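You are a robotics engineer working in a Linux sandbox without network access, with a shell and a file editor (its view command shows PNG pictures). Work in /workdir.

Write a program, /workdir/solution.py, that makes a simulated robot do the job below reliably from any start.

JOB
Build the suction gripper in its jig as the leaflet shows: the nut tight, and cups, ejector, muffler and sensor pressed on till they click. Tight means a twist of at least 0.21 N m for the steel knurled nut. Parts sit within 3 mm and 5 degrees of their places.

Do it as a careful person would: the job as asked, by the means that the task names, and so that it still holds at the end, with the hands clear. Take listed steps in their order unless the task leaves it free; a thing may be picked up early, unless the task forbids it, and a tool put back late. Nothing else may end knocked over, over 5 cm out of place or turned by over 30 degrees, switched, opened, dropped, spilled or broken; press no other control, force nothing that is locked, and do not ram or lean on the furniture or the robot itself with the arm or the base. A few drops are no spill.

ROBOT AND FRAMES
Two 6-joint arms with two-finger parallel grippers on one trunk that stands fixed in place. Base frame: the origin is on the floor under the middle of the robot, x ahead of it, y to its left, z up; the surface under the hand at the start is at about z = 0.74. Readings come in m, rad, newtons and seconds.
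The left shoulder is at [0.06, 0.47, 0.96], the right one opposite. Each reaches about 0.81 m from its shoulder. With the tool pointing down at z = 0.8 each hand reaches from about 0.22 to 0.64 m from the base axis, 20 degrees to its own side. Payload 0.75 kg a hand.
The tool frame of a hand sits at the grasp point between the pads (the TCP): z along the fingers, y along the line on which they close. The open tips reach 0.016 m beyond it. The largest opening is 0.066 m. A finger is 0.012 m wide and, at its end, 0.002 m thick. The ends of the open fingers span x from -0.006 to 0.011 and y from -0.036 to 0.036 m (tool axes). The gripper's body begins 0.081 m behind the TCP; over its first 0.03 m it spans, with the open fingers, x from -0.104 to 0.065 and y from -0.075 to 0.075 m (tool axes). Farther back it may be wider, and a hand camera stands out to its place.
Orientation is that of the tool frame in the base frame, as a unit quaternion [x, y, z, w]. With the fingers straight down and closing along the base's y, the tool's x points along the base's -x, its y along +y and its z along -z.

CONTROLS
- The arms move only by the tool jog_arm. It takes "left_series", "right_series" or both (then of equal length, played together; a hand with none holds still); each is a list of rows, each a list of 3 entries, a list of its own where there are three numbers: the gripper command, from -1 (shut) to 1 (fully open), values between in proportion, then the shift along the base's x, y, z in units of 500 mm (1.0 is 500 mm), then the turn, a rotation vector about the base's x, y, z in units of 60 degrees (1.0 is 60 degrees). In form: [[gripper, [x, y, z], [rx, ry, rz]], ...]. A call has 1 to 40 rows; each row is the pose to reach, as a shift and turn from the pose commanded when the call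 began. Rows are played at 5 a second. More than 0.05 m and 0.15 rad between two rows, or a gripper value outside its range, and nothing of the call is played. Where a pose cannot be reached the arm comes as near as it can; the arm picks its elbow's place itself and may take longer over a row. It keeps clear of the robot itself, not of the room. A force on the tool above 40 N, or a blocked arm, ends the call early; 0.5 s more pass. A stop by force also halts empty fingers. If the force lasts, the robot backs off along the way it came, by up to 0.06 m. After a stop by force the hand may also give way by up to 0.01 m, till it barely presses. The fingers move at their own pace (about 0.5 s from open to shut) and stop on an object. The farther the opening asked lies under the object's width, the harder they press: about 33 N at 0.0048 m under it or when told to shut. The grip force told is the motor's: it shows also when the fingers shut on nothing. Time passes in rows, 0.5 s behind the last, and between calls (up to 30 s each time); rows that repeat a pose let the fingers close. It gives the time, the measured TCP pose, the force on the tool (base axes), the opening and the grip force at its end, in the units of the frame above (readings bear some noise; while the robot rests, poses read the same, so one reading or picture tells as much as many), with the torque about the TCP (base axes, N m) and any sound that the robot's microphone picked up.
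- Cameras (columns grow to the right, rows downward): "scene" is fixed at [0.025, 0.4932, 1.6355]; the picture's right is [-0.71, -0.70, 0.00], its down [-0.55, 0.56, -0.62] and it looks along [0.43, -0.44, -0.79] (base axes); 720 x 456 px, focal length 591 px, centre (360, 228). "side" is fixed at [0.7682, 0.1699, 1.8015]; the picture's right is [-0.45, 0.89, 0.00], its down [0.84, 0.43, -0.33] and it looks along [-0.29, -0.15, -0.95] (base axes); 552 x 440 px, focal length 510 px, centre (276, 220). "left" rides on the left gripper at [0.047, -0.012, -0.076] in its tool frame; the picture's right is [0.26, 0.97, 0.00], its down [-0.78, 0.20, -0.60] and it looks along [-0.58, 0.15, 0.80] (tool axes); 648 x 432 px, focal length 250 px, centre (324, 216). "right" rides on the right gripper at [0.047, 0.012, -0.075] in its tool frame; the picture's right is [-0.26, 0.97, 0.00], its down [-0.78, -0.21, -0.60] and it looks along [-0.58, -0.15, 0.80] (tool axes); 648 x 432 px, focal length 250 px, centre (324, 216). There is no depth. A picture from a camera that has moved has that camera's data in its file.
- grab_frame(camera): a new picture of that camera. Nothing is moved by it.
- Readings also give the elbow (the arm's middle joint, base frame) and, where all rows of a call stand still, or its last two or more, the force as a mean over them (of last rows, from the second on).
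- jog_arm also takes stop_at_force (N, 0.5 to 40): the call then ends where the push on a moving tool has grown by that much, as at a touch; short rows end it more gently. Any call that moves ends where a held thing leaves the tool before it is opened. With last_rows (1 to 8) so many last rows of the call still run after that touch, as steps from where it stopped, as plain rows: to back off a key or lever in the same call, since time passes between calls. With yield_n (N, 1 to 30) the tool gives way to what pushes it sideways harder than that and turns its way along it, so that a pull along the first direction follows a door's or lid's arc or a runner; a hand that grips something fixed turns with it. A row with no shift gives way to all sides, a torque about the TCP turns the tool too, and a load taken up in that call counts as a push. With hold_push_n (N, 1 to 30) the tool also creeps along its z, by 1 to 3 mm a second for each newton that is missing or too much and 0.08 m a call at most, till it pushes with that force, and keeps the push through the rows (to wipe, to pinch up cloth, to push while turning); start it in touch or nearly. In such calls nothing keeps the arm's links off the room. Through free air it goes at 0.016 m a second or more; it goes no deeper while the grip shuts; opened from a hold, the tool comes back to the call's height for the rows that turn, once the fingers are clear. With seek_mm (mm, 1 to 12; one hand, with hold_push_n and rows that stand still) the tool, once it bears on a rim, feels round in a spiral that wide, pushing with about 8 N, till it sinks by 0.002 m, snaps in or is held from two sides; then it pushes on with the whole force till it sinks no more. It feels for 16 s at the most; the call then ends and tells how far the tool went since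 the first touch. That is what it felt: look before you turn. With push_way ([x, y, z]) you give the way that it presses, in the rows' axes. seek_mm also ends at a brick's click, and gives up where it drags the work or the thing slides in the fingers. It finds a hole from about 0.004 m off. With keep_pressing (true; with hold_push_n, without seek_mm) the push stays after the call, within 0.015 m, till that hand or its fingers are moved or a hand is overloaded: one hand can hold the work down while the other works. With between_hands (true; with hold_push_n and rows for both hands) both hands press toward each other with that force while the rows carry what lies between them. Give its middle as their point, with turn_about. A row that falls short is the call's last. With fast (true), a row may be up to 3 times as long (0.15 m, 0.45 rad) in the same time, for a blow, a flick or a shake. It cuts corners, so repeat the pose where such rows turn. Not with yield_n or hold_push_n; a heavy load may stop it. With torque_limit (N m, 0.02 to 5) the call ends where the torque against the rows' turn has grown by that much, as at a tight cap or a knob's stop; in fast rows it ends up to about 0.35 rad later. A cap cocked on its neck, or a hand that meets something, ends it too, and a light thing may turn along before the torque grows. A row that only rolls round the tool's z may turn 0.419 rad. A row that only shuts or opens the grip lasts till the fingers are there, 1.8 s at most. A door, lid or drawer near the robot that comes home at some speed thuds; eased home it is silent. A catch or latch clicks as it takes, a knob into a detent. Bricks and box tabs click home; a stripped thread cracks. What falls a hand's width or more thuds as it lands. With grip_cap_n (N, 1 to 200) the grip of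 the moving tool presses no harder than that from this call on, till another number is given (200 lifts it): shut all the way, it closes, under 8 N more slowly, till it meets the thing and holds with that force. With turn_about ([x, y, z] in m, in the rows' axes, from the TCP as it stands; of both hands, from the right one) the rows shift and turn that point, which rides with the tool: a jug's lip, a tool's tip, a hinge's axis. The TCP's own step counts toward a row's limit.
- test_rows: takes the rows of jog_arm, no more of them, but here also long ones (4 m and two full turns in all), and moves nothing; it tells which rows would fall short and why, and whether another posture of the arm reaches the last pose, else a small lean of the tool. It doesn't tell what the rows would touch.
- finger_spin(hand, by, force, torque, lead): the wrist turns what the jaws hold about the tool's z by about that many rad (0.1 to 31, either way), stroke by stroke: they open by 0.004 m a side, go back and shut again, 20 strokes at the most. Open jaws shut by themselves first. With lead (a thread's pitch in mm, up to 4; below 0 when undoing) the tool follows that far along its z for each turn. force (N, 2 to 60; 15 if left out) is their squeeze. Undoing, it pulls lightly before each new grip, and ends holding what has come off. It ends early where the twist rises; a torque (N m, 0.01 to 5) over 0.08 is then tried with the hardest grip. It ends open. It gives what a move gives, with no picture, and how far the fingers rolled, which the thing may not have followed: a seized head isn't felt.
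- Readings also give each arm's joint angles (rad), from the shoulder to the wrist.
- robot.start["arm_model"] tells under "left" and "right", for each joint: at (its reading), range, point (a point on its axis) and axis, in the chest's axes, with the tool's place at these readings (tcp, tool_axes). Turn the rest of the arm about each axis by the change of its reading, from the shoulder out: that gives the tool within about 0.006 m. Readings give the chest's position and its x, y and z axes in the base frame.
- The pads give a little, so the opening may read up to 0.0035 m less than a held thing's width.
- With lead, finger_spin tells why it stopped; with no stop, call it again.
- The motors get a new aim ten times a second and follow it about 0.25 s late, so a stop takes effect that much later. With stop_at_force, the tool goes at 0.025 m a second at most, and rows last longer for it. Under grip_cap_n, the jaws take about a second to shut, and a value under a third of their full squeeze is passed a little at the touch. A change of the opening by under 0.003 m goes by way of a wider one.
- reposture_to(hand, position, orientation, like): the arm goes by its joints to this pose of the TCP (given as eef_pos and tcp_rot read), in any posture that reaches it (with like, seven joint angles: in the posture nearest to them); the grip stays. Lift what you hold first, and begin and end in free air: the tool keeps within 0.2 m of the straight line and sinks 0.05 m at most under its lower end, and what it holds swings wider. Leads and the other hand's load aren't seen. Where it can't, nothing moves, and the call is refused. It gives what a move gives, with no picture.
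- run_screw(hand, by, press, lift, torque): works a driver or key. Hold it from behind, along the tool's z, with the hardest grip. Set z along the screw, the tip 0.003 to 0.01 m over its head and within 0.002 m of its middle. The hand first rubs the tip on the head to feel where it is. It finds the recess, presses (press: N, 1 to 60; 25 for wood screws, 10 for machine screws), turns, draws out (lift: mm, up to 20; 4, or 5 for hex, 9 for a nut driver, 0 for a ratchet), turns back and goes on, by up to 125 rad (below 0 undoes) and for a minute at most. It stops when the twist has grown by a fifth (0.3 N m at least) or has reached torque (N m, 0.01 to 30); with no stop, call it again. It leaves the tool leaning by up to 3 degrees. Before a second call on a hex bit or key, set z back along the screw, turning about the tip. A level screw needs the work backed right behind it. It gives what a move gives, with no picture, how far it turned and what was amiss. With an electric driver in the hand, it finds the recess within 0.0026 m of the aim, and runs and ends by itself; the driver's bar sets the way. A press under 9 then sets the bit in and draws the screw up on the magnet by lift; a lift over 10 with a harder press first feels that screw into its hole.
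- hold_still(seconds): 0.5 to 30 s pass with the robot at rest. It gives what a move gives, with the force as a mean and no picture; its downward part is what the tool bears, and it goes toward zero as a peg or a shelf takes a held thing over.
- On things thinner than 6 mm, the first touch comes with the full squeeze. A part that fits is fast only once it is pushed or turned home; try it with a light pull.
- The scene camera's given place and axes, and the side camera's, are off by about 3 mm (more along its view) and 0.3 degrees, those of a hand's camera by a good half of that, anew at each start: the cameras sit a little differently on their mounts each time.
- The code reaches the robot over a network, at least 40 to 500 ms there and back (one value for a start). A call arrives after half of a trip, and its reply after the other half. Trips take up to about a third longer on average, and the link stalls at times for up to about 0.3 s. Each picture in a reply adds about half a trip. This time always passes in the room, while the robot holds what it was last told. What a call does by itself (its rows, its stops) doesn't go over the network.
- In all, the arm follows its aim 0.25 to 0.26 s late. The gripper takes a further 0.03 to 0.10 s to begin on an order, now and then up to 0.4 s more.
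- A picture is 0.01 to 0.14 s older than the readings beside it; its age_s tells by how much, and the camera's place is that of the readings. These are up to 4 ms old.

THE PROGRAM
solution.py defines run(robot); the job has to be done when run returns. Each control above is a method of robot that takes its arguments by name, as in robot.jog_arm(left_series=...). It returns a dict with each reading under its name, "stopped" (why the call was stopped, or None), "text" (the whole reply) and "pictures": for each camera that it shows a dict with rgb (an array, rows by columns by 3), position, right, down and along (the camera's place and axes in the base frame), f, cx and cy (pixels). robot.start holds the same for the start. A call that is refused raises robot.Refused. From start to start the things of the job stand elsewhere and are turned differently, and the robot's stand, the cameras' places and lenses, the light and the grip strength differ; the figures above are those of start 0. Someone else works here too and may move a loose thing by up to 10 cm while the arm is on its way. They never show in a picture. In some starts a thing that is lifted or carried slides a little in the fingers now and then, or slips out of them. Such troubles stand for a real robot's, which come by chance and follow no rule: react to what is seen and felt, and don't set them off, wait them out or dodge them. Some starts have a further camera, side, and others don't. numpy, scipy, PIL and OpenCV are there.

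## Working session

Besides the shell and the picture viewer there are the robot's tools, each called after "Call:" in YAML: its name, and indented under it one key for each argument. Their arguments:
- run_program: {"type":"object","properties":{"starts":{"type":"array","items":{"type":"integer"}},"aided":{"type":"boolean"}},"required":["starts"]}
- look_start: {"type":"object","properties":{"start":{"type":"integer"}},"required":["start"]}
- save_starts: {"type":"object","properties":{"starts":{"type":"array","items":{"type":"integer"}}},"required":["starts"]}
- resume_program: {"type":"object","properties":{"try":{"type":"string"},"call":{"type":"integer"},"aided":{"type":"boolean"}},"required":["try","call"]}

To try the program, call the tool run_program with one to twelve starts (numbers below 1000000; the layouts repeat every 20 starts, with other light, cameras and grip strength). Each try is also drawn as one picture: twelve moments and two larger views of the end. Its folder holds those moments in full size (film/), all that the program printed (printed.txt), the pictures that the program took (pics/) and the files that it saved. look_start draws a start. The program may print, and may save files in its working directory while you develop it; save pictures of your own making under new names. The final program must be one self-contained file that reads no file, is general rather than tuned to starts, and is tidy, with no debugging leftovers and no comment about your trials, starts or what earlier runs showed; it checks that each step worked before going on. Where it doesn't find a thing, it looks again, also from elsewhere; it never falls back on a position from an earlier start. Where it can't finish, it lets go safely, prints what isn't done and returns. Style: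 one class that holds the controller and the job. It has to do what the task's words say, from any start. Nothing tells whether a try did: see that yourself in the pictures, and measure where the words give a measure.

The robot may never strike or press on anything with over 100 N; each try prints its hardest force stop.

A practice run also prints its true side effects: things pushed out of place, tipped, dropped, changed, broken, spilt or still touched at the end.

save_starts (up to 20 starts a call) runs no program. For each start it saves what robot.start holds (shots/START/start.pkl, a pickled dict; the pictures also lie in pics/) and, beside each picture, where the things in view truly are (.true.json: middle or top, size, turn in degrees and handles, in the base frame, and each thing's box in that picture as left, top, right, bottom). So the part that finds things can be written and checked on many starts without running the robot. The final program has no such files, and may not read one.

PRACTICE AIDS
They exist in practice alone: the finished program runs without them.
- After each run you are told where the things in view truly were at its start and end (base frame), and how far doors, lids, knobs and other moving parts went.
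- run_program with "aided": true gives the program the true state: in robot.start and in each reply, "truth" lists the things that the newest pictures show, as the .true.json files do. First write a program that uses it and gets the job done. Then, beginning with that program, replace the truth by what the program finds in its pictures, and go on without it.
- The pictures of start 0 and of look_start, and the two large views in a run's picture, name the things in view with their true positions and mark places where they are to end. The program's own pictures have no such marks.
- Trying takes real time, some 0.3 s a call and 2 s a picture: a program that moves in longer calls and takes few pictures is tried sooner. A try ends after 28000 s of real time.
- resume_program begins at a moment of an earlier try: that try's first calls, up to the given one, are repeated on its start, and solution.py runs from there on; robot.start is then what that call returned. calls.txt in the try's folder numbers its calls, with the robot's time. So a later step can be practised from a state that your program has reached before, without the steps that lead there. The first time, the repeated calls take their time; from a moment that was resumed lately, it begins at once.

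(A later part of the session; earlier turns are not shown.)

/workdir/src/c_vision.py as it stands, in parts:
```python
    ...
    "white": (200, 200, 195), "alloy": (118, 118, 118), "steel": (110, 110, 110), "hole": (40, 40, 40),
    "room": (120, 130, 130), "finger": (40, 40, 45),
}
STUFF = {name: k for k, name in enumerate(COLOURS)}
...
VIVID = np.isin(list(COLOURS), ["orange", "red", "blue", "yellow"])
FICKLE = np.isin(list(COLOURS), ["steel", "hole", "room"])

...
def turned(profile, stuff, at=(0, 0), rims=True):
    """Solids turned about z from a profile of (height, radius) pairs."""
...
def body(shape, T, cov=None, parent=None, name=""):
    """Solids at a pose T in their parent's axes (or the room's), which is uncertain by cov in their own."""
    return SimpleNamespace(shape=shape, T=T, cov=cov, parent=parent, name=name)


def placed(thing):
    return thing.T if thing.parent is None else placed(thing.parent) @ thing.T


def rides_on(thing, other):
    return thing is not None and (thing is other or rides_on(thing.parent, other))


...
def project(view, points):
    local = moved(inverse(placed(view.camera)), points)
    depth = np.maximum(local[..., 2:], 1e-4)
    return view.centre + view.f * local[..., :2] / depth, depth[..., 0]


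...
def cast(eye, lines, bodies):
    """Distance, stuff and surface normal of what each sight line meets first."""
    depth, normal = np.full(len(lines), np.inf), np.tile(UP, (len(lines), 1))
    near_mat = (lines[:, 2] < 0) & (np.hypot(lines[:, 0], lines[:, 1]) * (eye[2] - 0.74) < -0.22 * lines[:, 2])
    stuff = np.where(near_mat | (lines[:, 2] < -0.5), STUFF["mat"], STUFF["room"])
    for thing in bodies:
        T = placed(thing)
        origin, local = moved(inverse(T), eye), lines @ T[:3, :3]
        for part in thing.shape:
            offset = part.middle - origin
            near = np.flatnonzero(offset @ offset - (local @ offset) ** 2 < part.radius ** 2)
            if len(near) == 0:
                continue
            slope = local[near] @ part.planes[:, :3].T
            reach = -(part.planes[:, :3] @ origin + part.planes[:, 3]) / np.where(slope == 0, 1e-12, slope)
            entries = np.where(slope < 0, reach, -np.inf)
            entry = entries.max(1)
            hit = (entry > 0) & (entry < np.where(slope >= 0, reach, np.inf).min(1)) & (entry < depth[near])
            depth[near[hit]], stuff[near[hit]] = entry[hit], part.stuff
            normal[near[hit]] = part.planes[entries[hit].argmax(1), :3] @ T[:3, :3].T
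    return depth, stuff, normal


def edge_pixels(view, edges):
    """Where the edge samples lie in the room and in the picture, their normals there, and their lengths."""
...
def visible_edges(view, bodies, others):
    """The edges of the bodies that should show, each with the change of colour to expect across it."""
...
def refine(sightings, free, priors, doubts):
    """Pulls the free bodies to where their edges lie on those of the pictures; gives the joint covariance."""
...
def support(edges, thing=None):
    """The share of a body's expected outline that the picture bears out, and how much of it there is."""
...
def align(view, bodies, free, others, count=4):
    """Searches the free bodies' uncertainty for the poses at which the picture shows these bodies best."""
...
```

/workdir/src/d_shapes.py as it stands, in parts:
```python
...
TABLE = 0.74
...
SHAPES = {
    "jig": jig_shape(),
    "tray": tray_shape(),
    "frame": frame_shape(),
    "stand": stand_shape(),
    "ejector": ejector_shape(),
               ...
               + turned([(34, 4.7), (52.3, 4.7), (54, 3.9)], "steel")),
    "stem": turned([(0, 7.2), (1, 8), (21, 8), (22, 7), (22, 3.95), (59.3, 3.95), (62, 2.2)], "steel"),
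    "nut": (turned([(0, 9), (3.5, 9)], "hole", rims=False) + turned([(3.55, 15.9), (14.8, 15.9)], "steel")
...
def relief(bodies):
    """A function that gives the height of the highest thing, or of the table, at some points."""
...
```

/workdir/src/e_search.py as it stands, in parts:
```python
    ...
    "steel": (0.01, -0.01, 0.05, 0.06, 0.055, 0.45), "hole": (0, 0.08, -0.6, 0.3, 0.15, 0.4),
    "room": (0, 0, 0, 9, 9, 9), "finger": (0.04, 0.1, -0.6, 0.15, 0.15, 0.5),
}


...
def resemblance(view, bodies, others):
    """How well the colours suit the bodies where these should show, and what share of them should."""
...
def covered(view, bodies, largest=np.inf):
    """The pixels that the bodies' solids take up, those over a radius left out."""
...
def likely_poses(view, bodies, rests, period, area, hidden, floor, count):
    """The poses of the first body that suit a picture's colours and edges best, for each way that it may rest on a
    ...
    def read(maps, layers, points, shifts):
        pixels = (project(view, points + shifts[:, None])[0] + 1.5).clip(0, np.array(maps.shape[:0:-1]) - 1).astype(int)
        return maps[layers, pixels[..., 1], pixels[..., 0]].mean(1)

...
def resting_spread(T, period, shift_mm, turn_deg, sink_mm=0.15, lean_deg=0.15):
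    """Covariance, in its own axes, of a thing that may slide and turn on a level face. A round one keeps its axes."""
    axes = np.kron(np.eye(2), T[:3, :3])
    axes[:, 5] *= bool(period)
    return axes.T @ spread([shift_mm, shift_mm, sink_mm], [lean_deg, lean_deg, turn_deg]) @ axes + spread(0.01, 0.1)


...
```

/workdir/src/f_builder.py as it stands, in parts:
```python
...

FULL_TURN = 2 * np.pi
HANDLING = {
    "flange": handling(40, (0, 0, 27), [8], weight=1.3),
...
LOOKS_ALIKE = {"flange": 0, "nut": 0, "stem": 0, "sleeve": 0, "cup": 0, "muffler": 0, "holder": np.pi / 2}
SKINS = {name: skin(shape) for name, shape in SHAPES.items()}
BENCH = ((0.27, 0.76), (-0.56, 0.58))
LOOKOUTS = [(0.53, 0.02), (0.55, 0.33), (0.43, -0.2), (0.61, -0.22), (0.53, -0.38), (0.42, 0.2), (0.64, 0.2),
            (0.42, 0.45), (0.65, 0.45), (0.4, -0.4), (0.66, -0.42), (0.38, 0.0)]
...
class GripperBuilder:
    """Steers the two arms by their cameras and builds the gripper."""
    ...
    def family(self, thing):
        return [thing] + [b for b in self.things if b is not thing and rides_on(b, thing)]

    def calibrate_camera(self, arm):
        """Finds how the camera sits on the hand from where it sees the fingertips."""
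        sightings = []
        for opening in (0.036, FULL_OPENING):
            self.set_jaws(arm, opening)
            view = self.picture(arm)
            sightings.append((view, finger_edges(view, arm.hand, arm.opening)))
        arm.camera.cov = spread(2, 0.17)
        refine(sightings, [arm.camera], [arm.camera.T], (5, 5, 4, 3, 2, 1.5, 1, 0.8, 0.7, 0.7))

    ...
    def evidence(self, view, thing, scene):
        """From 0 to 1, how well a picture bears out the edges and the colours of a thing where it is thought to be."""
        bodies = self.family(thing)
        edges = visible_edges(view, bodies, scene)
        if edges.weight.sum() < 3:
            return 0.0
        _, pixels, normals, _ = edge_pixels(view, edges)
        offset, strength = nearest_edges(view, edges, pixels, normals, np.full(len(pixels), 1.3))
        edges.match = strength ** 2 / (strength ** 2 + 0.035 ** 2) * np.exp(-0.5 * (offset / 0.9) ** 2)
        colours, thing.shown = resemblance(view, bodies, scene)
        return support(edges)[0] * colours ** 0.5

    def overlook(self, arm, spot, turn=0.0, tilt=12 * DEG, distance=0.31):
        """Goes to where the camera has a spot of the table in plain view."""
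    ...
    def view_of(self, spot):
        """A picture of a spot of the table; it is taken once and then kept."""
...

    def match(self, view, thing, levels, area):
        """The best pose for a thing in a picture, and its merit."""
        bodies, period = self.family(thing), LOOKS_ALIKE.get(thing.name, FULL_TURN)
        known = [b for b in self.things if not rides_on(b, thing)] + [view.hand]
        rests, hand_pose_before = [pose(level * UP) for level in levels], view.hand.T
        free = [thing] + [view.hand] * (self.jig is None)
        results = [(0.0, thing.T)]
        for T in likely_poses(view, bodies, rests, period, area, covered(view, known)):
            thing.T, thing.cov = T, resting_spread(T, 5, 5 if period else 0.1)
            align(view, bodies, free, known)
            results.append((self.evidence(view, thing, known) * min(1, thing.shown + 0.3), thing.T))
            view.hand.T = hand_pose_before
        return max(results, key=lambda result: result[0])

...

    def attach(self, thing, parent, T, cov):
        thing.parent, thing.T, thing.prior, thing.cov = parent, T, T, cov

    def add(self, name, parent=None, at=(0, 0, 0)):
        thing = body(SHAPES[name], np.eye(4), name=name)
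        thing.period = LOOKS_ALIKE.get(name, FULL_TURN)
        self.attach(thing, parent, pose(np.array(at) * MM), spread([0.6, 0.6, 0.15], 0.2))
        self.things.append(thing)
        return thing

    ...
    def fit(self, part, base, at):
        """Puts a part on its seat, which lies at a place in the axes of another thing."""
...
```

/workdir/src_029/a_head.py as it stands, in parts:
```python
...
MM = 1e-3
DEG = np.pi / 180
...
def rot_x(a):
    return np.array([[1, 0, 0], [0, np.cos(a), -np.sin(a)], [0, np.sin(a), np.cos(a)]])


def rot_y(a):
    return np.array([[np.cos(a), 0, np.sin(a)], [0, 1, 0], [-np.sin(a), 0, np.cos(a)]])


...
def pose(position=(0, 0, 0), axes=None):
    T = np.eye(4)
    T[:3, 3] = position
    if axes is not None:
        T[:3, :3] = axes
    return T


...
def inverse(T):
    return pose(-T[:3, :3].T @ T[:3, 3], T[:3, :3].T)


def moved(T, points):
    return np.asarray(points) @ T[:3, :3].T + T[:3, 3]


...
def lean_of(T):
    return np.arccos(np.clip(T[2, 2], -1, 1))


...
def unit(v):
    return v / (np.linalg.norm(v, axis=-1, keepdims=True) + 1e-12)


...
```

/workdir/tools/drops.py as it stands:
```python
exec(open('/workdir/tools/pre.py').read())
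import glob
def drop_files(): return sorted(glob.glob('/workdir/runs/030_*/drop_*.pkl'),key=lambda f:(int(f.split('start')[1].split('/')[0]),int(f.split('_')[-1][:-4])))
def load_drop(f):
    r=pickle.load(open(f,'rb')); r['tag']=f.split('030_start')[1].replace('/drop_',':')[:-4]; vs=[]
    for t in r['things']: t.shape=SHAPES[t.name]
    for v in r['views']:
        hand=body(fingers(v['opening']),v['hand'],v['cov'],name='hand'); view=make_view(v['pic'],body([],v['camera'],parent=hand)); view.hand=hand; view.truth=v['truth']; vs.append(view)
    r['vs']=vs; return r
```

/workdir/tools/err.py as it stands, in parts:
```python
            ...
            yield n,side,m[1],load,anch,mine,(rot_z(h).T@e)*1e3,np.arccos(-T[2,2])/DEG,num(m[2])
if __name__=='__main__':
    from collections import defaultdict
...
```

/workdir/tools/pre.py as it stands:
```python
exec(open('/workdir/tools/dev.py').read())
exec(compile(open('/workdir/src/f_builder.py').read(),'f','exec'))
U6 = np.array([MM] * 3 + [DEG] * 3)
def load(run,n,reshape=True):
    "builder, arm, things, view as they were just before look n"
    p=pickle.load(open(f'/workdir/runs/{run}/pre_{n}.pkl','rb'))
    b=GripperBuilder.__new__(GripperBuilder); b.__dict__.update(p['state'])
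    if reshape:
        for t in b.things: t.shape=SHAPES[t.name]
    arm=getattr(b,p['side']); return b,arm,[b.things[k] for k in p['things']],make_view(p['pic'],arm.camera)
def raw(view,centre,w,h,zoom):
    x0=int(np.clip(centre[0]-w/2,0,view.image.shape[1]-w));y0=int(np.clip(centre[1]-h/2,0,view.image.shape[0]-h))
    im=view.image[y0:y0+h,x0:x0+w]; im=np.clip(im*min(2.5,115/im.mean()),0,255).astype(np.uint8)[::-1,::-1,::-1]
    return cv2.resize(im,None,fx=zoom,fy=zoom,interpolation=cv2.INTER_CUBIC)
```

```bash
cd /workdir && python3 - <<'EOF'
def rep(a,b):
    global s
    assert s.count(a)==1,(s.count(a),a); s=s.replace(a,b)
p='src/f_builder.py'; s=open(p).read()
a=s.index('    def match(self, view'); b=s.index('    def attach(self')
s=s[:a]+'''    def match(self, view, thing, area, level=None, count=3):
        """Poses for a thing in a picture with their merits, the best first: upright at a level, or lying in any way
        on whatever is there."""
        bodies, period = self.family(thing), LOOKS_ALIKE.get(thing.name, FULL_TURN)
        known, results, before = self.apart_from(thing), [], view.hand.T
        hidden = covered(view, known, 0.045 if level is None else np.inf) | covered(view, [view.hand])
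        floor = relief(known) if level is None else lambda points: np.full(points.shape[:-1], level)
        rests = [np.eye(3)] + (FALLEN[thing.name] if level is None else [])
        for _, T in likely_poses(view, bodies, rests, period, area, hidden, floor, count)[:8]:
            thing.T, thing.cov = T, resting_spread(T, period, 5, 5)
            align(view, bodies, [thing] + [view.hand] * (self.jig is None), known + [view.hand])
            results.append((self.evidence(view, thing, known + [view.hand]) * min(1, thing.shown + 0.3), thing.T))
            view.hand.T = before
        return sorted(results, key=lambda result: -result[0])

    def find(self, thing, near, level=TABLE):
        """Searches the bench for an upright thing, from a point outward, till it is plainly seen."""
        best = (0.0, None)
        for spot in lookouts_from(near):
            best = max([best, *self.match(self.view_of(spot), thing, BENCH, level)], key=lambda result: result[0])
            if best[0] > 0.55:
                break
        if best[0] < 0.4:
            raise RuntimeError(f"the {thing.name} was not found")
        self.leave(thing, best[1], 5)

    def fit_to_views(self, views, part, T, sink_mm, lean_deg):
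        """The merit and the pose of a part that is fitted to several pictures at once."""
        known, hands = self.apart_from(part), [view.hand for view in views[1:]]
        before = [hand.T for hand in hands]
        part.T, part.cov = T, resting_spread(T, part.period, 5, 8, sink_mm, lean_deg)
        for doubts in ((5, 4, 3, 2.5), (2, 1.5, 1), (1, 0.7, 0.7)):
            sightings = [(view, visible_edges(view, [part], known + [view.hand])) for view in views]
            refine(sightings, [part, *hands], [T, *before], doubts)
        merits = [(self.evidence(view, part, known + [view.hand]), part.shown) for view in views]
        merits, shown = np.array(merits).T
        for hand, there in zip(hands, before):
            hand.T = there
        return merits @ shown / max(shown.sum(), 1.0), part.T

    def identify(self, views, part, point):
        """How a part lies near a point, from close pictures: its merit and its pose. It may lean on something."""
        best, area = (0.0, None), [(middle - 0.025, middle + 0.025) for middle in point[:2]]
        for view in views:
            for _, T in self.match(view, part, area, count=2)[:4]:
                for handicap, sink_mm, lean_deg in ((0, 0.3, 0.3), (0.06, 6, 12)):
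                    merit, fitted = self.fit_to_views(views, part, T, sink_mm, lean_deg)
                    best = max(best, (merit - handicap, fitted), key=lambda result: result[0])
        return best

    def find_again(self, part):
        pass

    def shows(self, view, part):
        """Whether a picture shows a part where it should be."""
        known = self.apart_from(part) + [view.hand]
        copy = body(part.shape, placed(part), resting_spread(placed(part), part.period, 4, 3))
        align(view, [copy], [copy], known)
        return self.evidence(view, copy, known) > 0.4

    def leave(self, thing, T, doubt_mm):
        """Notes that a thing rests loose at a pose."""
        loose = (1, 2) if lean_of(T) > 3 * DEG else ()
        self.attach(thing, None, T, resting_spread(T, LOOKS_ALIKE.get(thing.name, 1), doubt_mm, doubt_mm, *loose))

'''+s[b:]
rep('''    def calibrate_camera(self, arm):''','''    def apart_from(self, thing):
        return [b for b in self.things if not rides_on(b, thing)]

    def calibrate_camera(self, arm):''')
rep('''FULL_TURN = 2 * np.pi
''','''def lookouts_from(near):
    return sorted({near, *LOOKOUTS}, key=lambda spot: np.hypot(spot[0] - near[0], spot[1] - near[1]))


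FULL_TURN = 2 * np.pi
''')
rep('''SKINS = {''','''# The ways in which a part may lie when it has fallen.
FALLEN = {name: [rot_y(lean * DEG) for lean in leans] for name, leans in {
    "flange": (90, 122), "stem": (92,), "frame": (), "nut": (90, 180), "ejector": (90, 180), "sensor": (90, -90, 180),
    "muffler": (90,), "sleeve": (90,), "cup": (71, 85, 180)}.items()}
for box in ("ejector", "sensor"):
    FALLEN[box] += [rot_x(90 * DEG), rot_x(-90 * DEG)]
SKINS = {''')
open(p,'w').write(s)
EOF
cat > tools/t_search.py <<'EOF'
exec(open('/workdir/tools/drops.py').read())
import sys,time
def builder(r):
    b=GripperBuilder.__new__(GripperBuilder); b.things=list(r['things']); b.jig=r['jig']
    part=b.add(r['name']); return b,part
def truth_err(r,T,view):
    S=SHAPES[r['name']]; c=np.vstack([p.corners for p in S]+[np.zeros(3)]); mid=moved(T,(c.min(0)+c.max(0))/2)
    ts=[t for v in r['vs'] for t in v.truth if t['name'].split()[-1]==r['name']]
    if not ts: return None
    t=min(ts,key=lambda t:np.linalg.norm(moved(r['to_mine'],t['centre'])-mid))
    return (mid-moved(r['to_mine'],t['centre']))*1e3,t['tilt']
def draw(view,part,T,known,size=(90,70,2)):
    b=body(part.shape,T); e=visible_edges(view,[b],known); px=edge_pixels(view,e)[1]
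    c=project(view,moved(T,[0,0,0.015]))[0]; w,h,z=size
    if part.name=='frame': w,h,z=w*4,h*4,z/4
    x0=int(np.clip(c[0]-w/2,0,view.image.shape[1]-w));y0=int(np.clip(c[1]-h/2,0,view.image.shape[0]-h))
    im=view.image[y0:y0+h,x0:x0+w]; im=cv2.resize(np.clip(im*min(2.5,115/im.mean()),0,255).astype(np.uint8)[...,::-1],None,fx=z,fy=z,interpolation=cv2.INTER_CUBIC)
    for p in px[::2]: cv2.circle(im,tuple(((p-[x0,y0]+0.5)*z).astype(int)),0,(0,255,0),-1)
    return im[::-1,::-1].copy()
if __name__=='__main__':
    out=[]
    for f in drop_files()[int(sys.argv[1])::2]:
        r=load_drop(f)
        if len(sys.argv)>2 and r['name'] not in sys.argv[2:] and r['tag'] not in sys.argv[2:]: continue
        b,part=builder(r); t0=time.time()
        res=b.match(r['vs'][0],part,((0.22,0.70),(-0.56,0.58))); t1=time.time()
        s=''
        for m,T in res[:3]:
            e=truth_err(r,T,None); s+=f" {m:.2f}{'?' if e is None else '*' if np.linalg.norm(e[0])<12 else '-'}"
        spot=r.get('spot',r['drop'][:3,3]) if r['name'] not in('muffler','sensor') or not res else res[0][1][:3,3]
        m,T=b.identify(r['vs'][1:],part,spot); e=truth_err(r,T,None) if T is not None else None
        print(r['tag'].ljust(7),r['name'].ljust(7),s,f'| {m:.2f}','lean %.0f'%(lean_of(T)/DEG) if T is not None else '','' if e is None else f'true {e[1]} err {e[0].round(0)}',f'{t1-t0:.0f}s {time.time()-t1:.0f}s',flush=True)
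        pickle.dump(dict(res=res,m=m,T=T),open(f'/tmp/id_{r["tag"]}.pkl','wb'))
EOF
export OMP_NUM_THREADS=1; (timeout 560 python3 tools/t_search.py 0 > /tmp/s0.txt 2>&1 & timeout 560 python3 tools/t_search.py 1 > /tmp/s1.txt 2>&1; wait); sort -k2,2 -k1,1n /tmp/s0.txt /tmp/s1.txt | sed -E 's/ +/ /g; s/\[ /[/; s/\. / /g; s/\.\]/]/'
```

```text
0:58 stem 0.55- 0.50- 0.48- | 0.51 lean 92 true 96 err [1 1 1] 3s 3s
0:78 stem 0.57* 0.47- 0.41- | 0.57 lean 92 true 90 err [0 0 -0] 5s 3s
1:82 stem 0.64- 0.58* 0.54- | 0.54 lean 92 true 105 err [-2 -0 6] 4s 3s
2:62 stem 0.60- 0.54- 0.54- | 0.53 lean 96 true 96 err [1 -2 -3] 4s 3s
2:84 stem 0.54* 0.52- 0.49- | 0.50 lean 92 true 90 err [-1 1 -0] 5s 4s
0:118 cup 0.07- 0.04- 0.04- | 0.58 lean 71 true 71 err [-0 1 0] 16s 5s
1:123 cup 0.77* 0.41- 0.37- | 0.75 lean 0 true 0 err [1 1 0] 24s 5s
2:148 cup 0.60* 0.51* 0.28* | 0.64 lean 85 true 83 err [-2 1 0] 18s 4s
3:259 cup 0.70* 0.59* 0.51* | 0.72 lean 180 true 180 err [-1 0 0] 27s 6s
3:326 cup 0.44- 0.44* 0.42* | 0.42 lean 54 true 56 err [8 2 0] 16s 5s
5:256 cup 0.82* 0.46- 0.44- | 0.73 lean 0 true 0 err [-1 -2 0] 24s 5s
7:301 cup 0.62* 0.57* 0.32- | 0.50 lean 85 true 91 err [-0 1 2] 23s 5s
7:345 cup 0.81* 0.61* 0.50* | 0.73 lean 0 true 0 err [-0 -0 0] 24s 4s
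9:270 cup 0.73* 0.41- 0.39* | 0.62 lean 0 true 0 err [-0 0 0] 26s 5s
9:329 cup 0.75* 0.36* 0.35- | 0.66 lean 180 true 180 err [-1 1 0] 23s 4s
7:322 ejector 0.90* 0.83* 0.82* | 0.87 lean 0 true 0 err [-1 0 1] 22s 4s
9:310 ejector 0.84* 0.79* 0.76* | 0.86 lean 0 true 0 err [-2 1 1] 19s 4s
0:139 flange 0.73* 0.50* 0.49* | 0.75 lean 0 true 0 err [-0 0 0] 12s 4s
1:363 flange 0.67* 0.46* 0.40* | 0.67 lean 0 true 0 err [-1 0 -0] 10s 4s
2:108 flange 0.71* 0.53* 0.50* | 0.75 lean 0 true 0 err [-0 0 0] 9s 4s
0:282 frame 0.77* 0.31* 0.07- | 0.80 lean 0 true 0 err [-0 0 -0] 8s 4s
1:384 frame 0.33* 0.20* 0.11- | 0.68 lean 8 true 8 err [-0 0 -0] 8s 4s
2:253 frame 0.29- 0.22- 0.06- | 0.73 lean 0 true 0 err [-1 1 0] 6s 3s
3:302 muffler 0.72? 0.56? 0.44? | 0.39 lean 90 5s 1s
7:280 muffler 0.83? 0.46? 0.40? | 0.86 lean 90 4s 3s
9:353 muffler 0.80? 0.47? 0.43? | 0.78 lean 90 5s 3s
3:384 nut 0.84* 0.76* 0.55* | 0.76 lean 0 true 0 err [-1 -2 0] 9s 3s
5:276 nut 0.82* 0.74* 0.56* | 0.74 lean 0 true 0 err [-2 -2 0] 11s 3s
7:383 nut 0.82* 0.78* 0.64* | 0.75 lean 180 true 180 err [-1 0 -1] 11s 3s
9:413 nut 0.81* 0.74* 0.56* | 0.77 lean 0 true 0 err [-1 1 0] 10s 2s
3:403 sensor 0.86? 0.84? 0.66? | 0.87 lean 180 46s 5s
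5:296 sensor 0.85? 0.84? 0.70? | 0.86 lean 180 46s 5s
0:263 sleeve 0.79* 0.79* 0.39* | 0.75 lean 0 true 0 err [-1 -0 -0] 6s 2s
1:165 sleeve 0.85* 0.80* 0.29* | 0.67 lean 90 true 90 err [1 1 -0] 9s 2s
2:234 sleeve 0.79* 0.79* 0.45* | 0.81 lean 0 true 0 err [-1 0 -0] 6s 2s
3:345 sleeve 0.84* 0.50- 0.46- | 0.79 lean 0 true 0 err [-0 -0 0] 6s 2s
3:364 sleeve 0.86* 0.86* 0.76* | 0.75 lean 0 true 0 err [-1 -0 0] 8s 2s
7:258 sleeve 0.79* 0.79* 0.55* | 0.79 lean 0 true 0 err [0 -0 -0] 9s 3s
7:364 sleeve 0.69* 0.68* 0.44* | 0.66 lean 90 true 90 err [1 -0 -0] 7s 2s
9:373 sleeve 0.81* 0.71* 0.47* | 0.75 lean 0 true 0 err [-1 0 -0] 8s 2s
9:392 sleeve 0.82* 0.76* 0.76* | 0.56 lean 0 true 0 err [-1 0 -0] 7s 2s
0:181 stem 0.58- 0.48- 0.47- | 0.65 lean 0 true 0 err [-0 1 -1] 3s 3s
0:221 stem 0.63- 0.57- 0.53- | 0.60 lean 92 true 90 err [1 1 -0] 5s 3s
1:146 stem 0.62- 0.59* 0.55* | 0.44 lean 93 true 90 err [0 1 -1] 4s 4s
1:185 stem 0.61- 0.59* 0.50* | 0.49 lean 0 true 0 err [0 1 1] 4s 3s
2:170 stem 0.59- 0.51- 0.50- | 0.47 lean 92 true 90 err [1 -0 -0] 5s 3s
2:191 stem 0.47- 0.41- 0.39- | 0.62 lean 92 true 90 err [1 1 -0] 3s 3s
15:59 stem 0.65* 0.50- 0.42* | 0.61 lean 92 true 90 err [-1 2 3] 3s 3s
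15:78 stem 0.50- 0.45- 0.43- | 0.66 lean 0 true 0 err [-1 1 -0] 5s 3s
16:57 stem 0.43- 0.36- 0.32- | 0.64 lean 92 true 90 err [1 1 -0] 4s 3s
16:78 stem 0.54* 0.36- 0.35- | 0.48 lean 0 true 0 err [0 -0 1] 3s 3s
5:1803 cup 0.72* 0.46* 0.43* | 0.73 lean 0 true 0 err [-1 -2 0] 22s 5s
14:287 cup 0.77* 0.41- 0.40- | 0.69 lean 0 true 0 err [-0 -1 0] 23s 4s
14:373 cup 0.84* 0.42- 0.37* | 0.75 lean 0 true 0 err [0 1 2] 25s 4s
15:223 cup 0.86* 0.44- 0.44- | 0.85 lean 0 true 0 err [-0 -1 1] 22s 4s
16:119 cup 0.03- 0.02- 0.02- | 0.49 lean 85 true 83 err [-1 -1 0] 16s 5s
14:309 ejector 0.88* 0.83* 0.82* | 0.90 lean 0 true 0 err [-1 0 1] 20s 4s
15:140 flange 0.79* 0.61* 0.56* | 0.82 lean 0 true 0 err [0 1 0] 10s 4s
16:138 flange 0.41- 0.38- 0.26- | 0.73 lean 0 true 0 err [0 0 0] 10s 4s
15:245 frame 0.42- 0.30- 0.08- | 0.69 lean 11 true 11 err [0 1 -0] 8s 3s
16:220 frame 0.37* 0.24- 0.08- | 0.74 lean 8 true 8 err [0 0 -0] 8s 4s
14:330 muffler 0.84? 0.41? 0.41? | 0.85 lean 90 4s 3s
14:412 nut 0.80* 0.67* 0.46- | 0.73 lean 0 true 0 err [-0 -0 0] 9s 3s
18:393 nut 0.81* 0.70* 0.65- | 0.81 lean 0 true 0 err [-1 0 0] 8s 3s
5:1783 sleeve 0.73* 0.73* 0.46- | 0.76 lean 90 true 90 err [-1 -1 -0] 9s 3s
5:1821 sleeve 0.09- 0.08- 0.07- | 0.84 lean 90 true 90 err [-0 -1 -0] 5s 2s
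14:352 sleeve 0.05- 0.05- 0.03- | 0.70 lean 0 true 0 err [0 -1 -0] 4s 3s
14:431 sleeve 0.72* 0.72* 0.43* | 0.75 lean 0 true 0 err [0 -1 -0] 9s 2s
15:118 sleeve 0.14- 0.07- 0.04- | 0.75 lean 90 true 90 err [-1 1 -0] 6s 2s
16:199 sleeve 0.74* 0.74* 0.46* | 0.77 lean 0 true 0 err [0 0 -0] 7s 2s
18:310 sleeve 0.81* 0.80* 0.31* | 0.80 lean 90 true 90 err [-0 -1 -0] 8s 2s
18:351 sleeve 0.79* 0.78* 0.47* | 0.77 lean 90 true 90 err [0 -0 -0] 4s 2s
15:182 stem 0.51- 0.50- 0.49- | 0.54 lean 92 true 90 err [-0 0 -0] 4s 3s
15:204 stem 0.49- 0.47- 0.41- | 0.41 lean 92 true 0 err [-17 -6 -45] 4s 3s
16:158 stem 0.52- 0.49* 0.43- | 0.53 lean 0 true 0 err [-0 1 1] 4s 3s
16:178 stem 0.60* 0.56* 0.43* | 0.50 lean 106 true 111 err [1 -1 1] 3s 3s
```

```bash
cd /workdir && python3 - <<'EOF'
def rep(a,b):
    global s
    assert s.count(a)==1,(s.count(a),a); s=s.replace(a,b)
p='src/c_vision.py'; s=open(p).read()
rep('''"finger": (40, 40, 45),
''','''"finger": (40, 40, 45), "brass": (125, 112, 90),
''')
rep('''["steel", "hole", "room"]''','''["steel", "brass", "hole", "room"]''')
rep('''    """Distance, stuff and surface normal of what each sight line meets first."""''','''    """Distance, stuff and surface normal of what each sight line meets first. Upright brass mirrors the bench and
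    looks like steel."""''')
rep('''            depth[near[hit]], stuff[near[hit]] = entry[hit], part.stuff
''','''            depth[near[hit]] = entry[hit]
            stuff[near[hit]] = STUFF["steel"] if part.stuff == STUFF["brass"] and T[2, 2] > 0.6 else part.stuff
''')
open(p,'w').write(s)
p='src/e_search.py'; s=open(p).read()
rep('''"finger": (0.04, 0.1, -0.6, 0.15, 0.15, 0.5),
''','''"finger": (0.04, 0.1, -0.6, 0.15, 0.15, 0.5),
    "brass": (-0.09, -0.18, 0, 0.06, 0.04, 0.45),
''')
open(p,'w').write(s)
p='src/d_shapes.py'; s=open(p).read()
rep('''    "stem": turned([(0, 7.2), (1, 8), (21, 8), (22, 7), (22, 3.95), (59.3, 3.95), (62, 2.2)], "steel"),''',
'''    "stem": (turned([(0, 7.2), (1, 8), (21, 8), (22, 7)], "brass")
             + turned([(22, 3.95), (59.3, 3.95), (62, 2.2)], "steel")),''')
open(p,'w').write(s)
EOF
cat > tools/ts.sh <<'EOF'
export OMP_NUM_THREADS=1; (timeout 560 python3 tools/t_search.py 0 "$@" > /tmp/s0.txt 2>&1 & timeout 560 python3 tools/t_search.py 1 "$@" > /tmp/s1.txt 2>&1; wait); sort -k2,2 -k1,1n /tmp/s0.txt /tmp/s1.txt | sed -E 's/ +/ /g; s/\[ /[/; s/\. / /g; s/\.\]/]/'
EOF
chmod +x tools/ts.sh; tools/ts.sh stem
cat > tools/t_show.py <<'EOF'
import sys; A=sys.argv[1:]; __name__='x'
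exec(open('/workdir/tools/t_search.py').read())
tiles=[]
for f in drop_files():
    r=load_drop(f)
    if r['name'] not in A and r['tag'] not in A: continue
    d=pickle.load(open(f'/tmp/id_{r["tag"]}.pkl','rb')); b,part=builder(r); known=b.apart_from(part)
    for v,(m,T) in [(r['vs'][0],d['res'][0])]+[(v,(d['m'],d['T'])) for v in r['vs'][1:]]:
        im=draw(v,part,T,known+[v.hand]); cv2.putText(im,r['tag']+' %.2f %d'%(m,lean_of(T)/DEG),(2,12),0,0.45,(0,255,255),1); tiles.append(im)
tiles+= [tiles[0]*0]*(-len(tiles)%9)
cv2.imwrite('v/a.png',np.vstack([np.hstack(tiles[k:k+9]) for k in range(0,len(tiles),9)]))
EOF
python3 tools/t_show.py sensor 1:82 15:204 1:146 3:326 2:170 16:78 0:58
```

```text
0:58 stem 0.50- 0.48- 0.43- | 0.50 lean 92 true 96 err [1 1 1] 3s 3s
0:78 stem 0.65* 0.57* 0.47- | 0.59 lean 92 true 90 err [0 0 -0] 4s 3s
1:82 stem 0.59* 0.54- 0.39- | 0.56 lean 92 true 105 err [-2 -0 6] 3s 3s
2:62 stem 0.62* 0.44- 0.33- | 0.63 lean 97 true 96 err [1 -2 -3] 4s 3s
2:84 stem 0.75* 0.52- 0.46- | 0.62 lean 92 true 90 err [-1 1 -0] 4s 3s
0:181 stem 0.47- 0.45- 0.40- | 0.65 lean 0 true 0 err [-0 1 -1] 3s 3s
0:221 stem 0.63* 0.63- 0.57- | 0.58 lean 92 true 90 err [1 0 -0] 4s 3s
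1:146 stem 0.51* 0.47* 0.40- | 0.47 lean 92 true 90 err [-1 4 5] 3s 3s
1:185 stem 0.47- 0.42- 0.39* | 0.49 lean 0 true 0 err [0 1 1] 3s 3s
2:170 stem 0.77* 0.55* 0.50- | 0.55 lean 92 true 90 err [1 -0 -0] 4s 3s
2:191 stem 0.69* 0.47- 0.41- | 0.69 lean 92 true 90 err [1 1 -0] 3s 3s
15:59 stem 0.76* 0.50- 0.38- | 0.70 lean 90 true 90 err [-0 -0 0] 3s 3s
15:78 stem 0.78* 0.45- 0.44- | 0.66 lean 0 true 0 err [-1 1 -0] 4s 3s
16:78 stem 0.54* 0.38- 0.36- | 0.48 lean 0 true 0 err [0 -0 1] 3s 3s
15:182 stem 0.71* 0.50- 0.49- | 0.72 lean 92 true 90 err [-0 0 -0] 4s 3s
15:204 stem 0.74* 0.54* 0.47- | 0.36 lean 0 true 0 err [-18 18 -20] 4s 3s
16:178 stem 0.60* 0.59* 0.42- | 0.48 lean 107 true 111 err [1 -1 0] 3s 3s
 File "/workdir/tools/t_search.py", line 26, in <module>
 File "f", line 469, in match
AttributeError: 'types.SimpleNamespace' object has no attribute 'shown'
Traceback (most recent call last):
```

View /workdir/v/a.png

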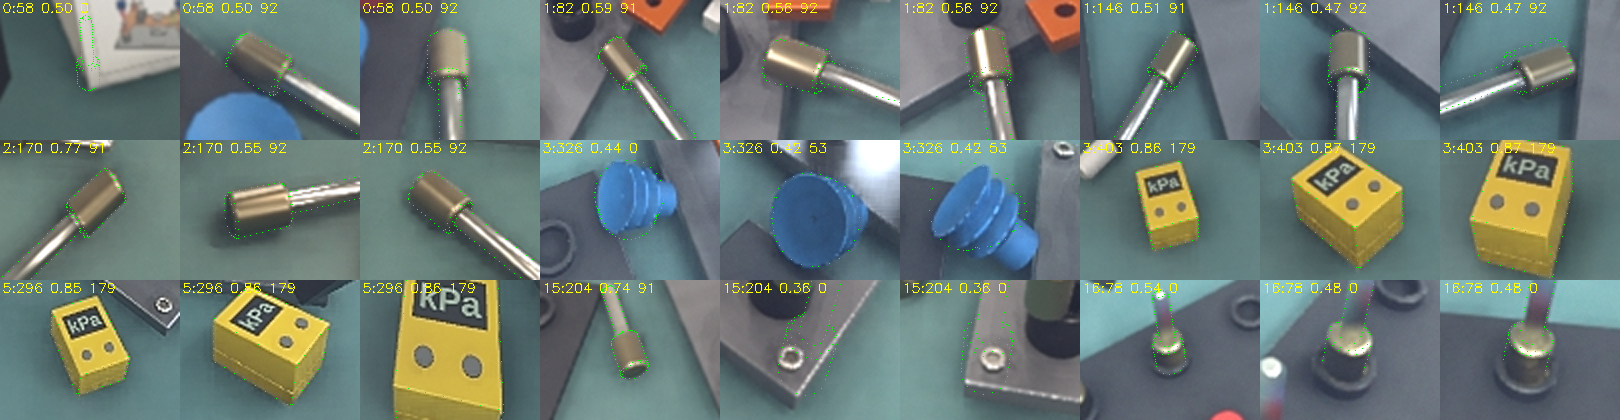

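```bash
cd /workdir && python3 - <<'EOF'
def rep(a,b):
    global s
    assert s.count(a)==1,(s.count(a),a); s=s.replace(a,b)
p='src/f_builder.py'; s=open(p).read()
a=s.index('    def fit_to_views('); b=s.index('    def find_again(')
s=s[:a]+'''    def fit_to_views(self, views, part, T, sink_mm, lean_deg):
        """Fits a part to two pictures, from its pose in the first, which leaves its distance open. Gives its merit,
        how much outline it explains, and its pose."""
        known, hand = self.apart_from(part), views[1].hand
        before, sight = hand.T, unit(moved(inverse(T), placed(views[0].camera)[:3, 3]))
        part.T, part.cov = T, resting_spread(T, part.period, 1.5, 3, 0.3, lean_deg)
        part.cov[:3, :3] += np.outer(sight, sight) * (sink_mm * MM) ** 2
        align(views[1], [part], [part], known + [hand])
        for doubts in ((2, 1.5, 1), (1, 0.7, 0.7)):
            sightings = [(view, visible_edges(view, [part], known + [view.hand])) for view in views]
            refine(sightings, [part, hand], [T, before], doubts)
        merits, shown = np.array([(self.evidence(view, part, known + [view.hand]), part.shown) for view in views]).T
        hand.T = before
        return merits @ shown / max(shown.sum(), 1), sum(np.prod(support(e)) for _, e in sightings if len(e.points)), part.T

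    def identify(self, views, part, point):
        """How a part lies near a point, from two close pictures: its merit and its pose. It may lean on something."""
        fits, area = [(0, 0.0, None)], [(middle - 0.025, middle + 0.025) for middle in point[:2]]
        for pair in (views, views[::-1]):
            for _, T in self.match(pair[0], part, area, count=2)[:4]:
                for favour, sink_mm, lean_deg in ((1, 0.3, 0.3), (0.93, 8, 10)):
                    merit, explained, fitted = self.fit_to_views(pair, part, T, sink_mm, lean_deg)
                    fits.append((favour * merit * explained ** 0.4, merit, fitted))
        self.fits = fits
        return max(fits, key=lambda fit: fit[0])[1:]

'''+s[b:]
rep('''        if edges.weight.sum() < 3:
            return 0.0
        _, pixels''','''        colours, thing.shown = resemblance(view, bodies, scene)
        if edges.weight.sum() < 3:
            return 0.0
        _, pixels''')
rep('''        colours, thing.shown = resemblance(view, bodies, scene)
        return support''','''        return support''')
open(p,'w').write(s)
p='tools/t_search.py'; s=open(p).read()
rep('''res=b.match(r['vs'][0],part,((0.22,0.70),(-0.56,0.58))); t1''','''res=b.match(r['vs'][0],part,((0.22,0.70),(-0.56,0.58))) if not os.environ.get('FAST') else pickle.load(open(f'/tmp/id_{r["tag"]}.pkl','rb'))['res']; t1''')
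rep("import sys,time","import sys,time,os")
rep('''f'{t1-t0:.0f}s {time.time()-t1:.0f}s',''','''"margin %.2f"%(max([f[0] for f in b.fits[1:] if f[2][:3,2]@T[:3,2]<0.8]+[0])/max(f[0] for f in b.fits)) if T is not None else '',''')
open(p,'w').write(s)
EOF
FAST=1 tools/ts.sh | sed -E 's/^([^ ]+ [a-z]+).*\|/\1/' | paste - - 
```

```text
 ~~~~^^^^^^^^^^^^^^^^^^^^^^^^^^^^^^^^	0:58 stem 0.50 lean 92 true 96 err [0 1 1] margin 0.37
0:78 stem 0.59 lean 92 true 90 err [0 0 -0] margin 0.40	1:82 stem 0.65 lean 103 true 105 err [0 1 0] margin 0.43
2:62 stem 0.68 lean 96 true 96 err [3 -1 -3] margin 0.36	2:84 stem 0.70 lean 89 true 90 err [-0 1 -0] margin 0.35
0:118 cup 0.57 lean 71 true 71 err [0 0 0] margin 0.33	1:123 cup 0.75 lean 0 true 0 err [0 1 0] margin 0.42
2:148 cup 0.69 lean 79 true 83 err [-2 0 1] margin 0.25	3:259 cup 0.72 lean 180 true 180 err [-1 0 0] margin 0.32
3:326 cup 0.76 lean 56 true 56 err [-1 -1 2] margin 0.44	5:256 cup 0.73 lean 0 true 0 err [-1 -2 0] margin 0.42
7:301 cup 0.51 lean 85 true 91 err [-1 -0 2] margin 0.35	7:345 cup 0.73 lean 0 true 0 err [-0 0 0] margin 0.51
9:270 cup 0.62 lean 0 true 0 err [-0 0 0] margin 0.59	9:329 cup 0.66 lean 180 true 180 err [-3 1 0] margin 0.29
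7:322 ejector 0.87 lean 0 true 0 err [-1 0 1] margin 0.82	9:310 ejector 0.86 lean 0 true 0 err [-1 1 1] margin 0.84
0:139 flange 0.75 lean 0 true 0 err [-0 0 -0] margin 0.43	1:363 flange 0.67 lean 0 true 0 err [-0 0 0] margin 0.45
2:108 flange 0.75 lean 0 true 0 err [-0 0 0] margin 0.38	0:282 frame 0.80 lean 0 true 0 err [-0 0 -0] margin 0.00
1:384 frame 0.74 lean 8 true 8 err [-0 0 -0] margin 0.00	2:253 frame 0.79 lean 0 true 0 err [-1 1 0] margin 0.00
3:302 muffler 0.79 lean 90 margin 0.16	7:280 muffler 0.87 lean 90 margin 0.41
9:353 muffler 0.78 lean 90 margin 0.20	3:384 nut 0.76 lean 0 true 0 err [-1 -2 0] margin 0.75
5:276 nut 0.74 lean 0 true 0 err [-1 -2 0] margin 0.70	7:383 nut 0.76 lean 180 true 180 err [-0 1 -1] margin 0.79
9:413 nut 0.77 lean 0 true 0 err [-2 1 0] margin 0.75	3:403 sensor 0.81 lean 0 margin 0.88
5:296 sensor 0.83 lean 0 margin 0.84	0:263 sleeve 0.75 lean 0 true 0 err [-1 0 -0] margin 0.33
1:165 sleeve 0.68 lean 90 true 90 err [1 1 -0] margin 0.99	2:234 sleeve 0.81 lean 0 true 0 err [-1 0 -0] margin 0.34
3:345 sleeve 0.79 lean 0 true 0 err [-0 -1 0] margin 0.34	3:364 sleeve 0.75 lean 0 true 0 err [-0 -1 0] margin 0.36
7:258 sleeve 0.79 lean 0 true 0 err [0 -0 -0] margin 0.33	7:364 sleeve 0.66 lean 90 true 90 err [1 -0 -0] margin 0.98
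9:373 sleeve 0.75 lean 0 true 0 err [-1 0 -0] margin 0.31	9:392 sleeve 0.56 lean 0 true 0 err [-1 0 -0] margin 0.38
0:181 stem 0.65 lean 0 true 0 err [-0 1 -1] margin 0.47	0:221 stem 0.62 lean 89 true 90 err [1 1 -0] margin 0.41
1:146 stem 0.55 lean 91 true 90 err [1 -0 -1] margin 0.56	1:185 stem 0.49 lean 0 true 0 err [-0 1 1] margin 0.21
2:170 stem 0.61 lean 92 true 90 err [1 -0 -0] margin 0.44	2:191 stem 0.69 lean 92 true 90 err [1 1 -0] margin 0.41
15:59 stem 0.76 lean 90 true 90 err [-0 0 0] margin 0.34	15:78 stem 0.66 lean 0 true 0 err [-0 1 0] margin 0.31
16:57 stem 0.62 lean 92 true 90 err [2 1 -0] margin 0.34	16:78 stem 0.54 lean 0 true 0 err [0 -0 1] margin 0.44
5:1803 cup 0.73 lean 0 true 0 err [-1 -2 0] margin 0.42	14:287 cup 0.69 lean 0 true 0 err [-0 -1 0] margin 0.36
14:373 cup 0.75 lean 0 true 0 err [-1 -0 2] margin 0.43	15:223 cup 0.85 lean 0 true 0 err [-1 -1 1] margin 0.46
16:119 cup 0.54 lean 83 true 83 err [-1 -1 2] margin 0.40	14:309 ejector 0.90 lean 0 true 0 err [-1 1 1] margin 0.85
15:140 flange 0.82 lean 0 true 0 err [0 1 0] margin 0.37	16:138 flange 0.73 lean 0 true 0 err [0 0 0] margin 0.35
15:245 frame 0.75 lean 11 true 11 err [-0 1 -0] margin 0.00	16:220 frame 0.80 lean 9 true 8 err [0 0 -0] margin 0.00
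14:330 muffler 0.85 lean 90 margin 0.27	14:412 nut 0.74 lean 0 true 0 err [-0 0 0] margin 0.69
18:393 nut 0.81 lean 0 true 0 err [-1 0 0] margin 0.69	5:1783 sleeve 0.76 lean 90 true 90 err [-1 -1 -0] margin 0.99
5:1821 sleeve 0.84 lean 90 true 90 err [0 -1 -0] margin 0.96	14:352 sleeve 0.70 lean 0 true 0 err [0 -1 -0] margin 0.28
14:431 sleeve 0.75 lean 0 true 0 err [0 -1 -0] margin 0.31	15:118 sleeve 0.75 lean 90 true 90 err [-0 0 -0] margin 1.00
16:199 sleeve 0.77 lean 0 true 0 err [1 1 -0] margin 0.32	18:310 sleeve 0.82 lean 93 true 90 err [0 -1 -0] margin 0.96
18:351 sleeve 0.77 lean 90 true 90 err [0 -1 -0] margin 0.97	15:182 stem 0.77 lean 89 true 90 err [0 1 -0] margin 0.42
15:204 stem 0.39 lean 3 true 0 err [1 -1 19] margin 0.81	16:158 stem 0.53 lean 0 true 0 err [-1 1 1] margin 0.29
16:178 stem 0.49 lean 110 true 111 err [3 -5 -6] margin 0.49	 File "/workdir/tools/t_search.py", line 26, in <module>
Traceback (most recent call last):	FileNotFoundError: [Errno 2] No such file or directory: '/tmp/id_18:291.pkl'
```

```bash
cd /workdir && cat > /tmp/m.py <<'EOF'
import sys; __name__='x'
exec(open('/workdir/tools/t_search.py').read())
tiles=[]
for f in drop_files():
    r=load_drop(f)
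    if r['name']!='sleeve' or r['true']['tilt']<80: continue
    for v in r['vs'][1:]: tiles.append(raw(v,project(v,r['spot'])[0],50,44,4))
tiles+= [tiles[0]*0]*(-len(tiles)%7)
cv2.imwrite('v/a.png',np.vstack([np.hstack(tiles[k:k+7]) for k in range(0,len(tiles),7)]))
rng=np.random.default_rng(0); fs=drop_files()
for name in ('stem','nut','muffler','flange','ejector'):
    ms=[]
    for k in rng.permutation(len(fs))[:45]:
        r=load_drop(fs[k])
        if r['name']==name or (name in('stem','flange') and not any(t.name=='frame' and t.parent is r['jig'] for t in r['things'])) : continue
        if name not in('stem','flange') and name not in [t.name for t in r['things']]: continue
        r['name']=name; b,part=builder(r); spot=r.get('spot',r['drop'][:3,3])
        res=b.match(r['vs'][1],part,[(spot[0]-0.1,min(0.7,spot[0]+0.1)),(spot[1]-0.1,spot[1]+0.1)])
        if not res: continue
        m,T=b.identify(r['vs'][1:],part,moved(res[0][1],[0,0,0.012])); ms.append((round(m,2),round(res[0][0],2),r['tag']))
        if len(ms)==9: break
    print(name,sorted(ms)[::-1],flush=True)
EOF
OMP_NUM_THREADS=1 timeout 570 python3 /tmp/m.py
```

```text
stem [(np.float64(0.46), 0.41, '9:373'), (np.float64(0.45), 0.46, '14:287'), (np.float64(0.45), 0.39, '7:258'), (np.float64(0.41), 0.4, '18:310'), (np.float64(0.41), 0.36, '9:310'), (np.float64(0.39), 0.46, '18:331'), (np.float64(0.28), 0.36, '3:259'), (np.float64(0.27), 0.31, '14:352'), (np.float64(0.26), 0.28, '14:330')]
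nut [(np.float64(0.43), 0.55, '18:372'), (np.float64(0.42), 0.51, '2:108'), (np.float64(0.42), 0.42, '15:245'), (np.float64(0.42), 0.38, '9:373'), (np.float64(0.41), 0.5, '0:221'), (np.float64(0.41), 0.48, '0:263'), (np.float64(0.4), 0.33, '16:119'), (np.float64(0.27), 0.38, '3:326'), (np.float64(0.23), 0.28, '7:364')]
muffler [(np.float64(0.64), 0.68, '2:84'), (np.float64(0.44), 0.4, '1:384'), (np.float64(0.41), 0.49, '9:310'), (np.float64(0.4), 0.42, '0:58'), (np.float64(0.39), 0.42, '16:138'), (np.float64(0.37), 0.44, '7:258'), (np.float64(0.37), 0.36, '16:178'), (np.float64(0.37), 0.29, '9:329'), (np.float64(0.34), 0.39, '2:191')]
flange [(np.float64(0.44), 0.45, '18:393'), (np.float64(0.43), 0.38, '14:431'), (np.float64(0.42), 0.49, '18:372'), (np.float64(0.38), 0.41, '9:373'), (np.float64(0.34), 0.4, '7:258'), (np.float64(0.32), 0.31, '18:351'), (np.float64(0.29), 0.32, '14:373'), (np.float64(0.24), 0.3, '5:276'), (np.float64(0.17), 0.17, '7:280')]
ejector [(np.float64(0.48), 0.47, '1:165'), (np.float64(0.46), 0.47, '3:345'), (np.float64(0.44), 0.3, '0:139'), (np.float64(0.41), 0.48, '16:199'), (np.float64(0.41), 0.43, '14:287'), (np.float64(0.38), 0.38, '2:170'), (np.float64(0.36), 0.5, '15:182'), (np.float64(0.32), 0.46, '5:1821'), (np.float64(0.25), 0.41, '2:253')]
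```

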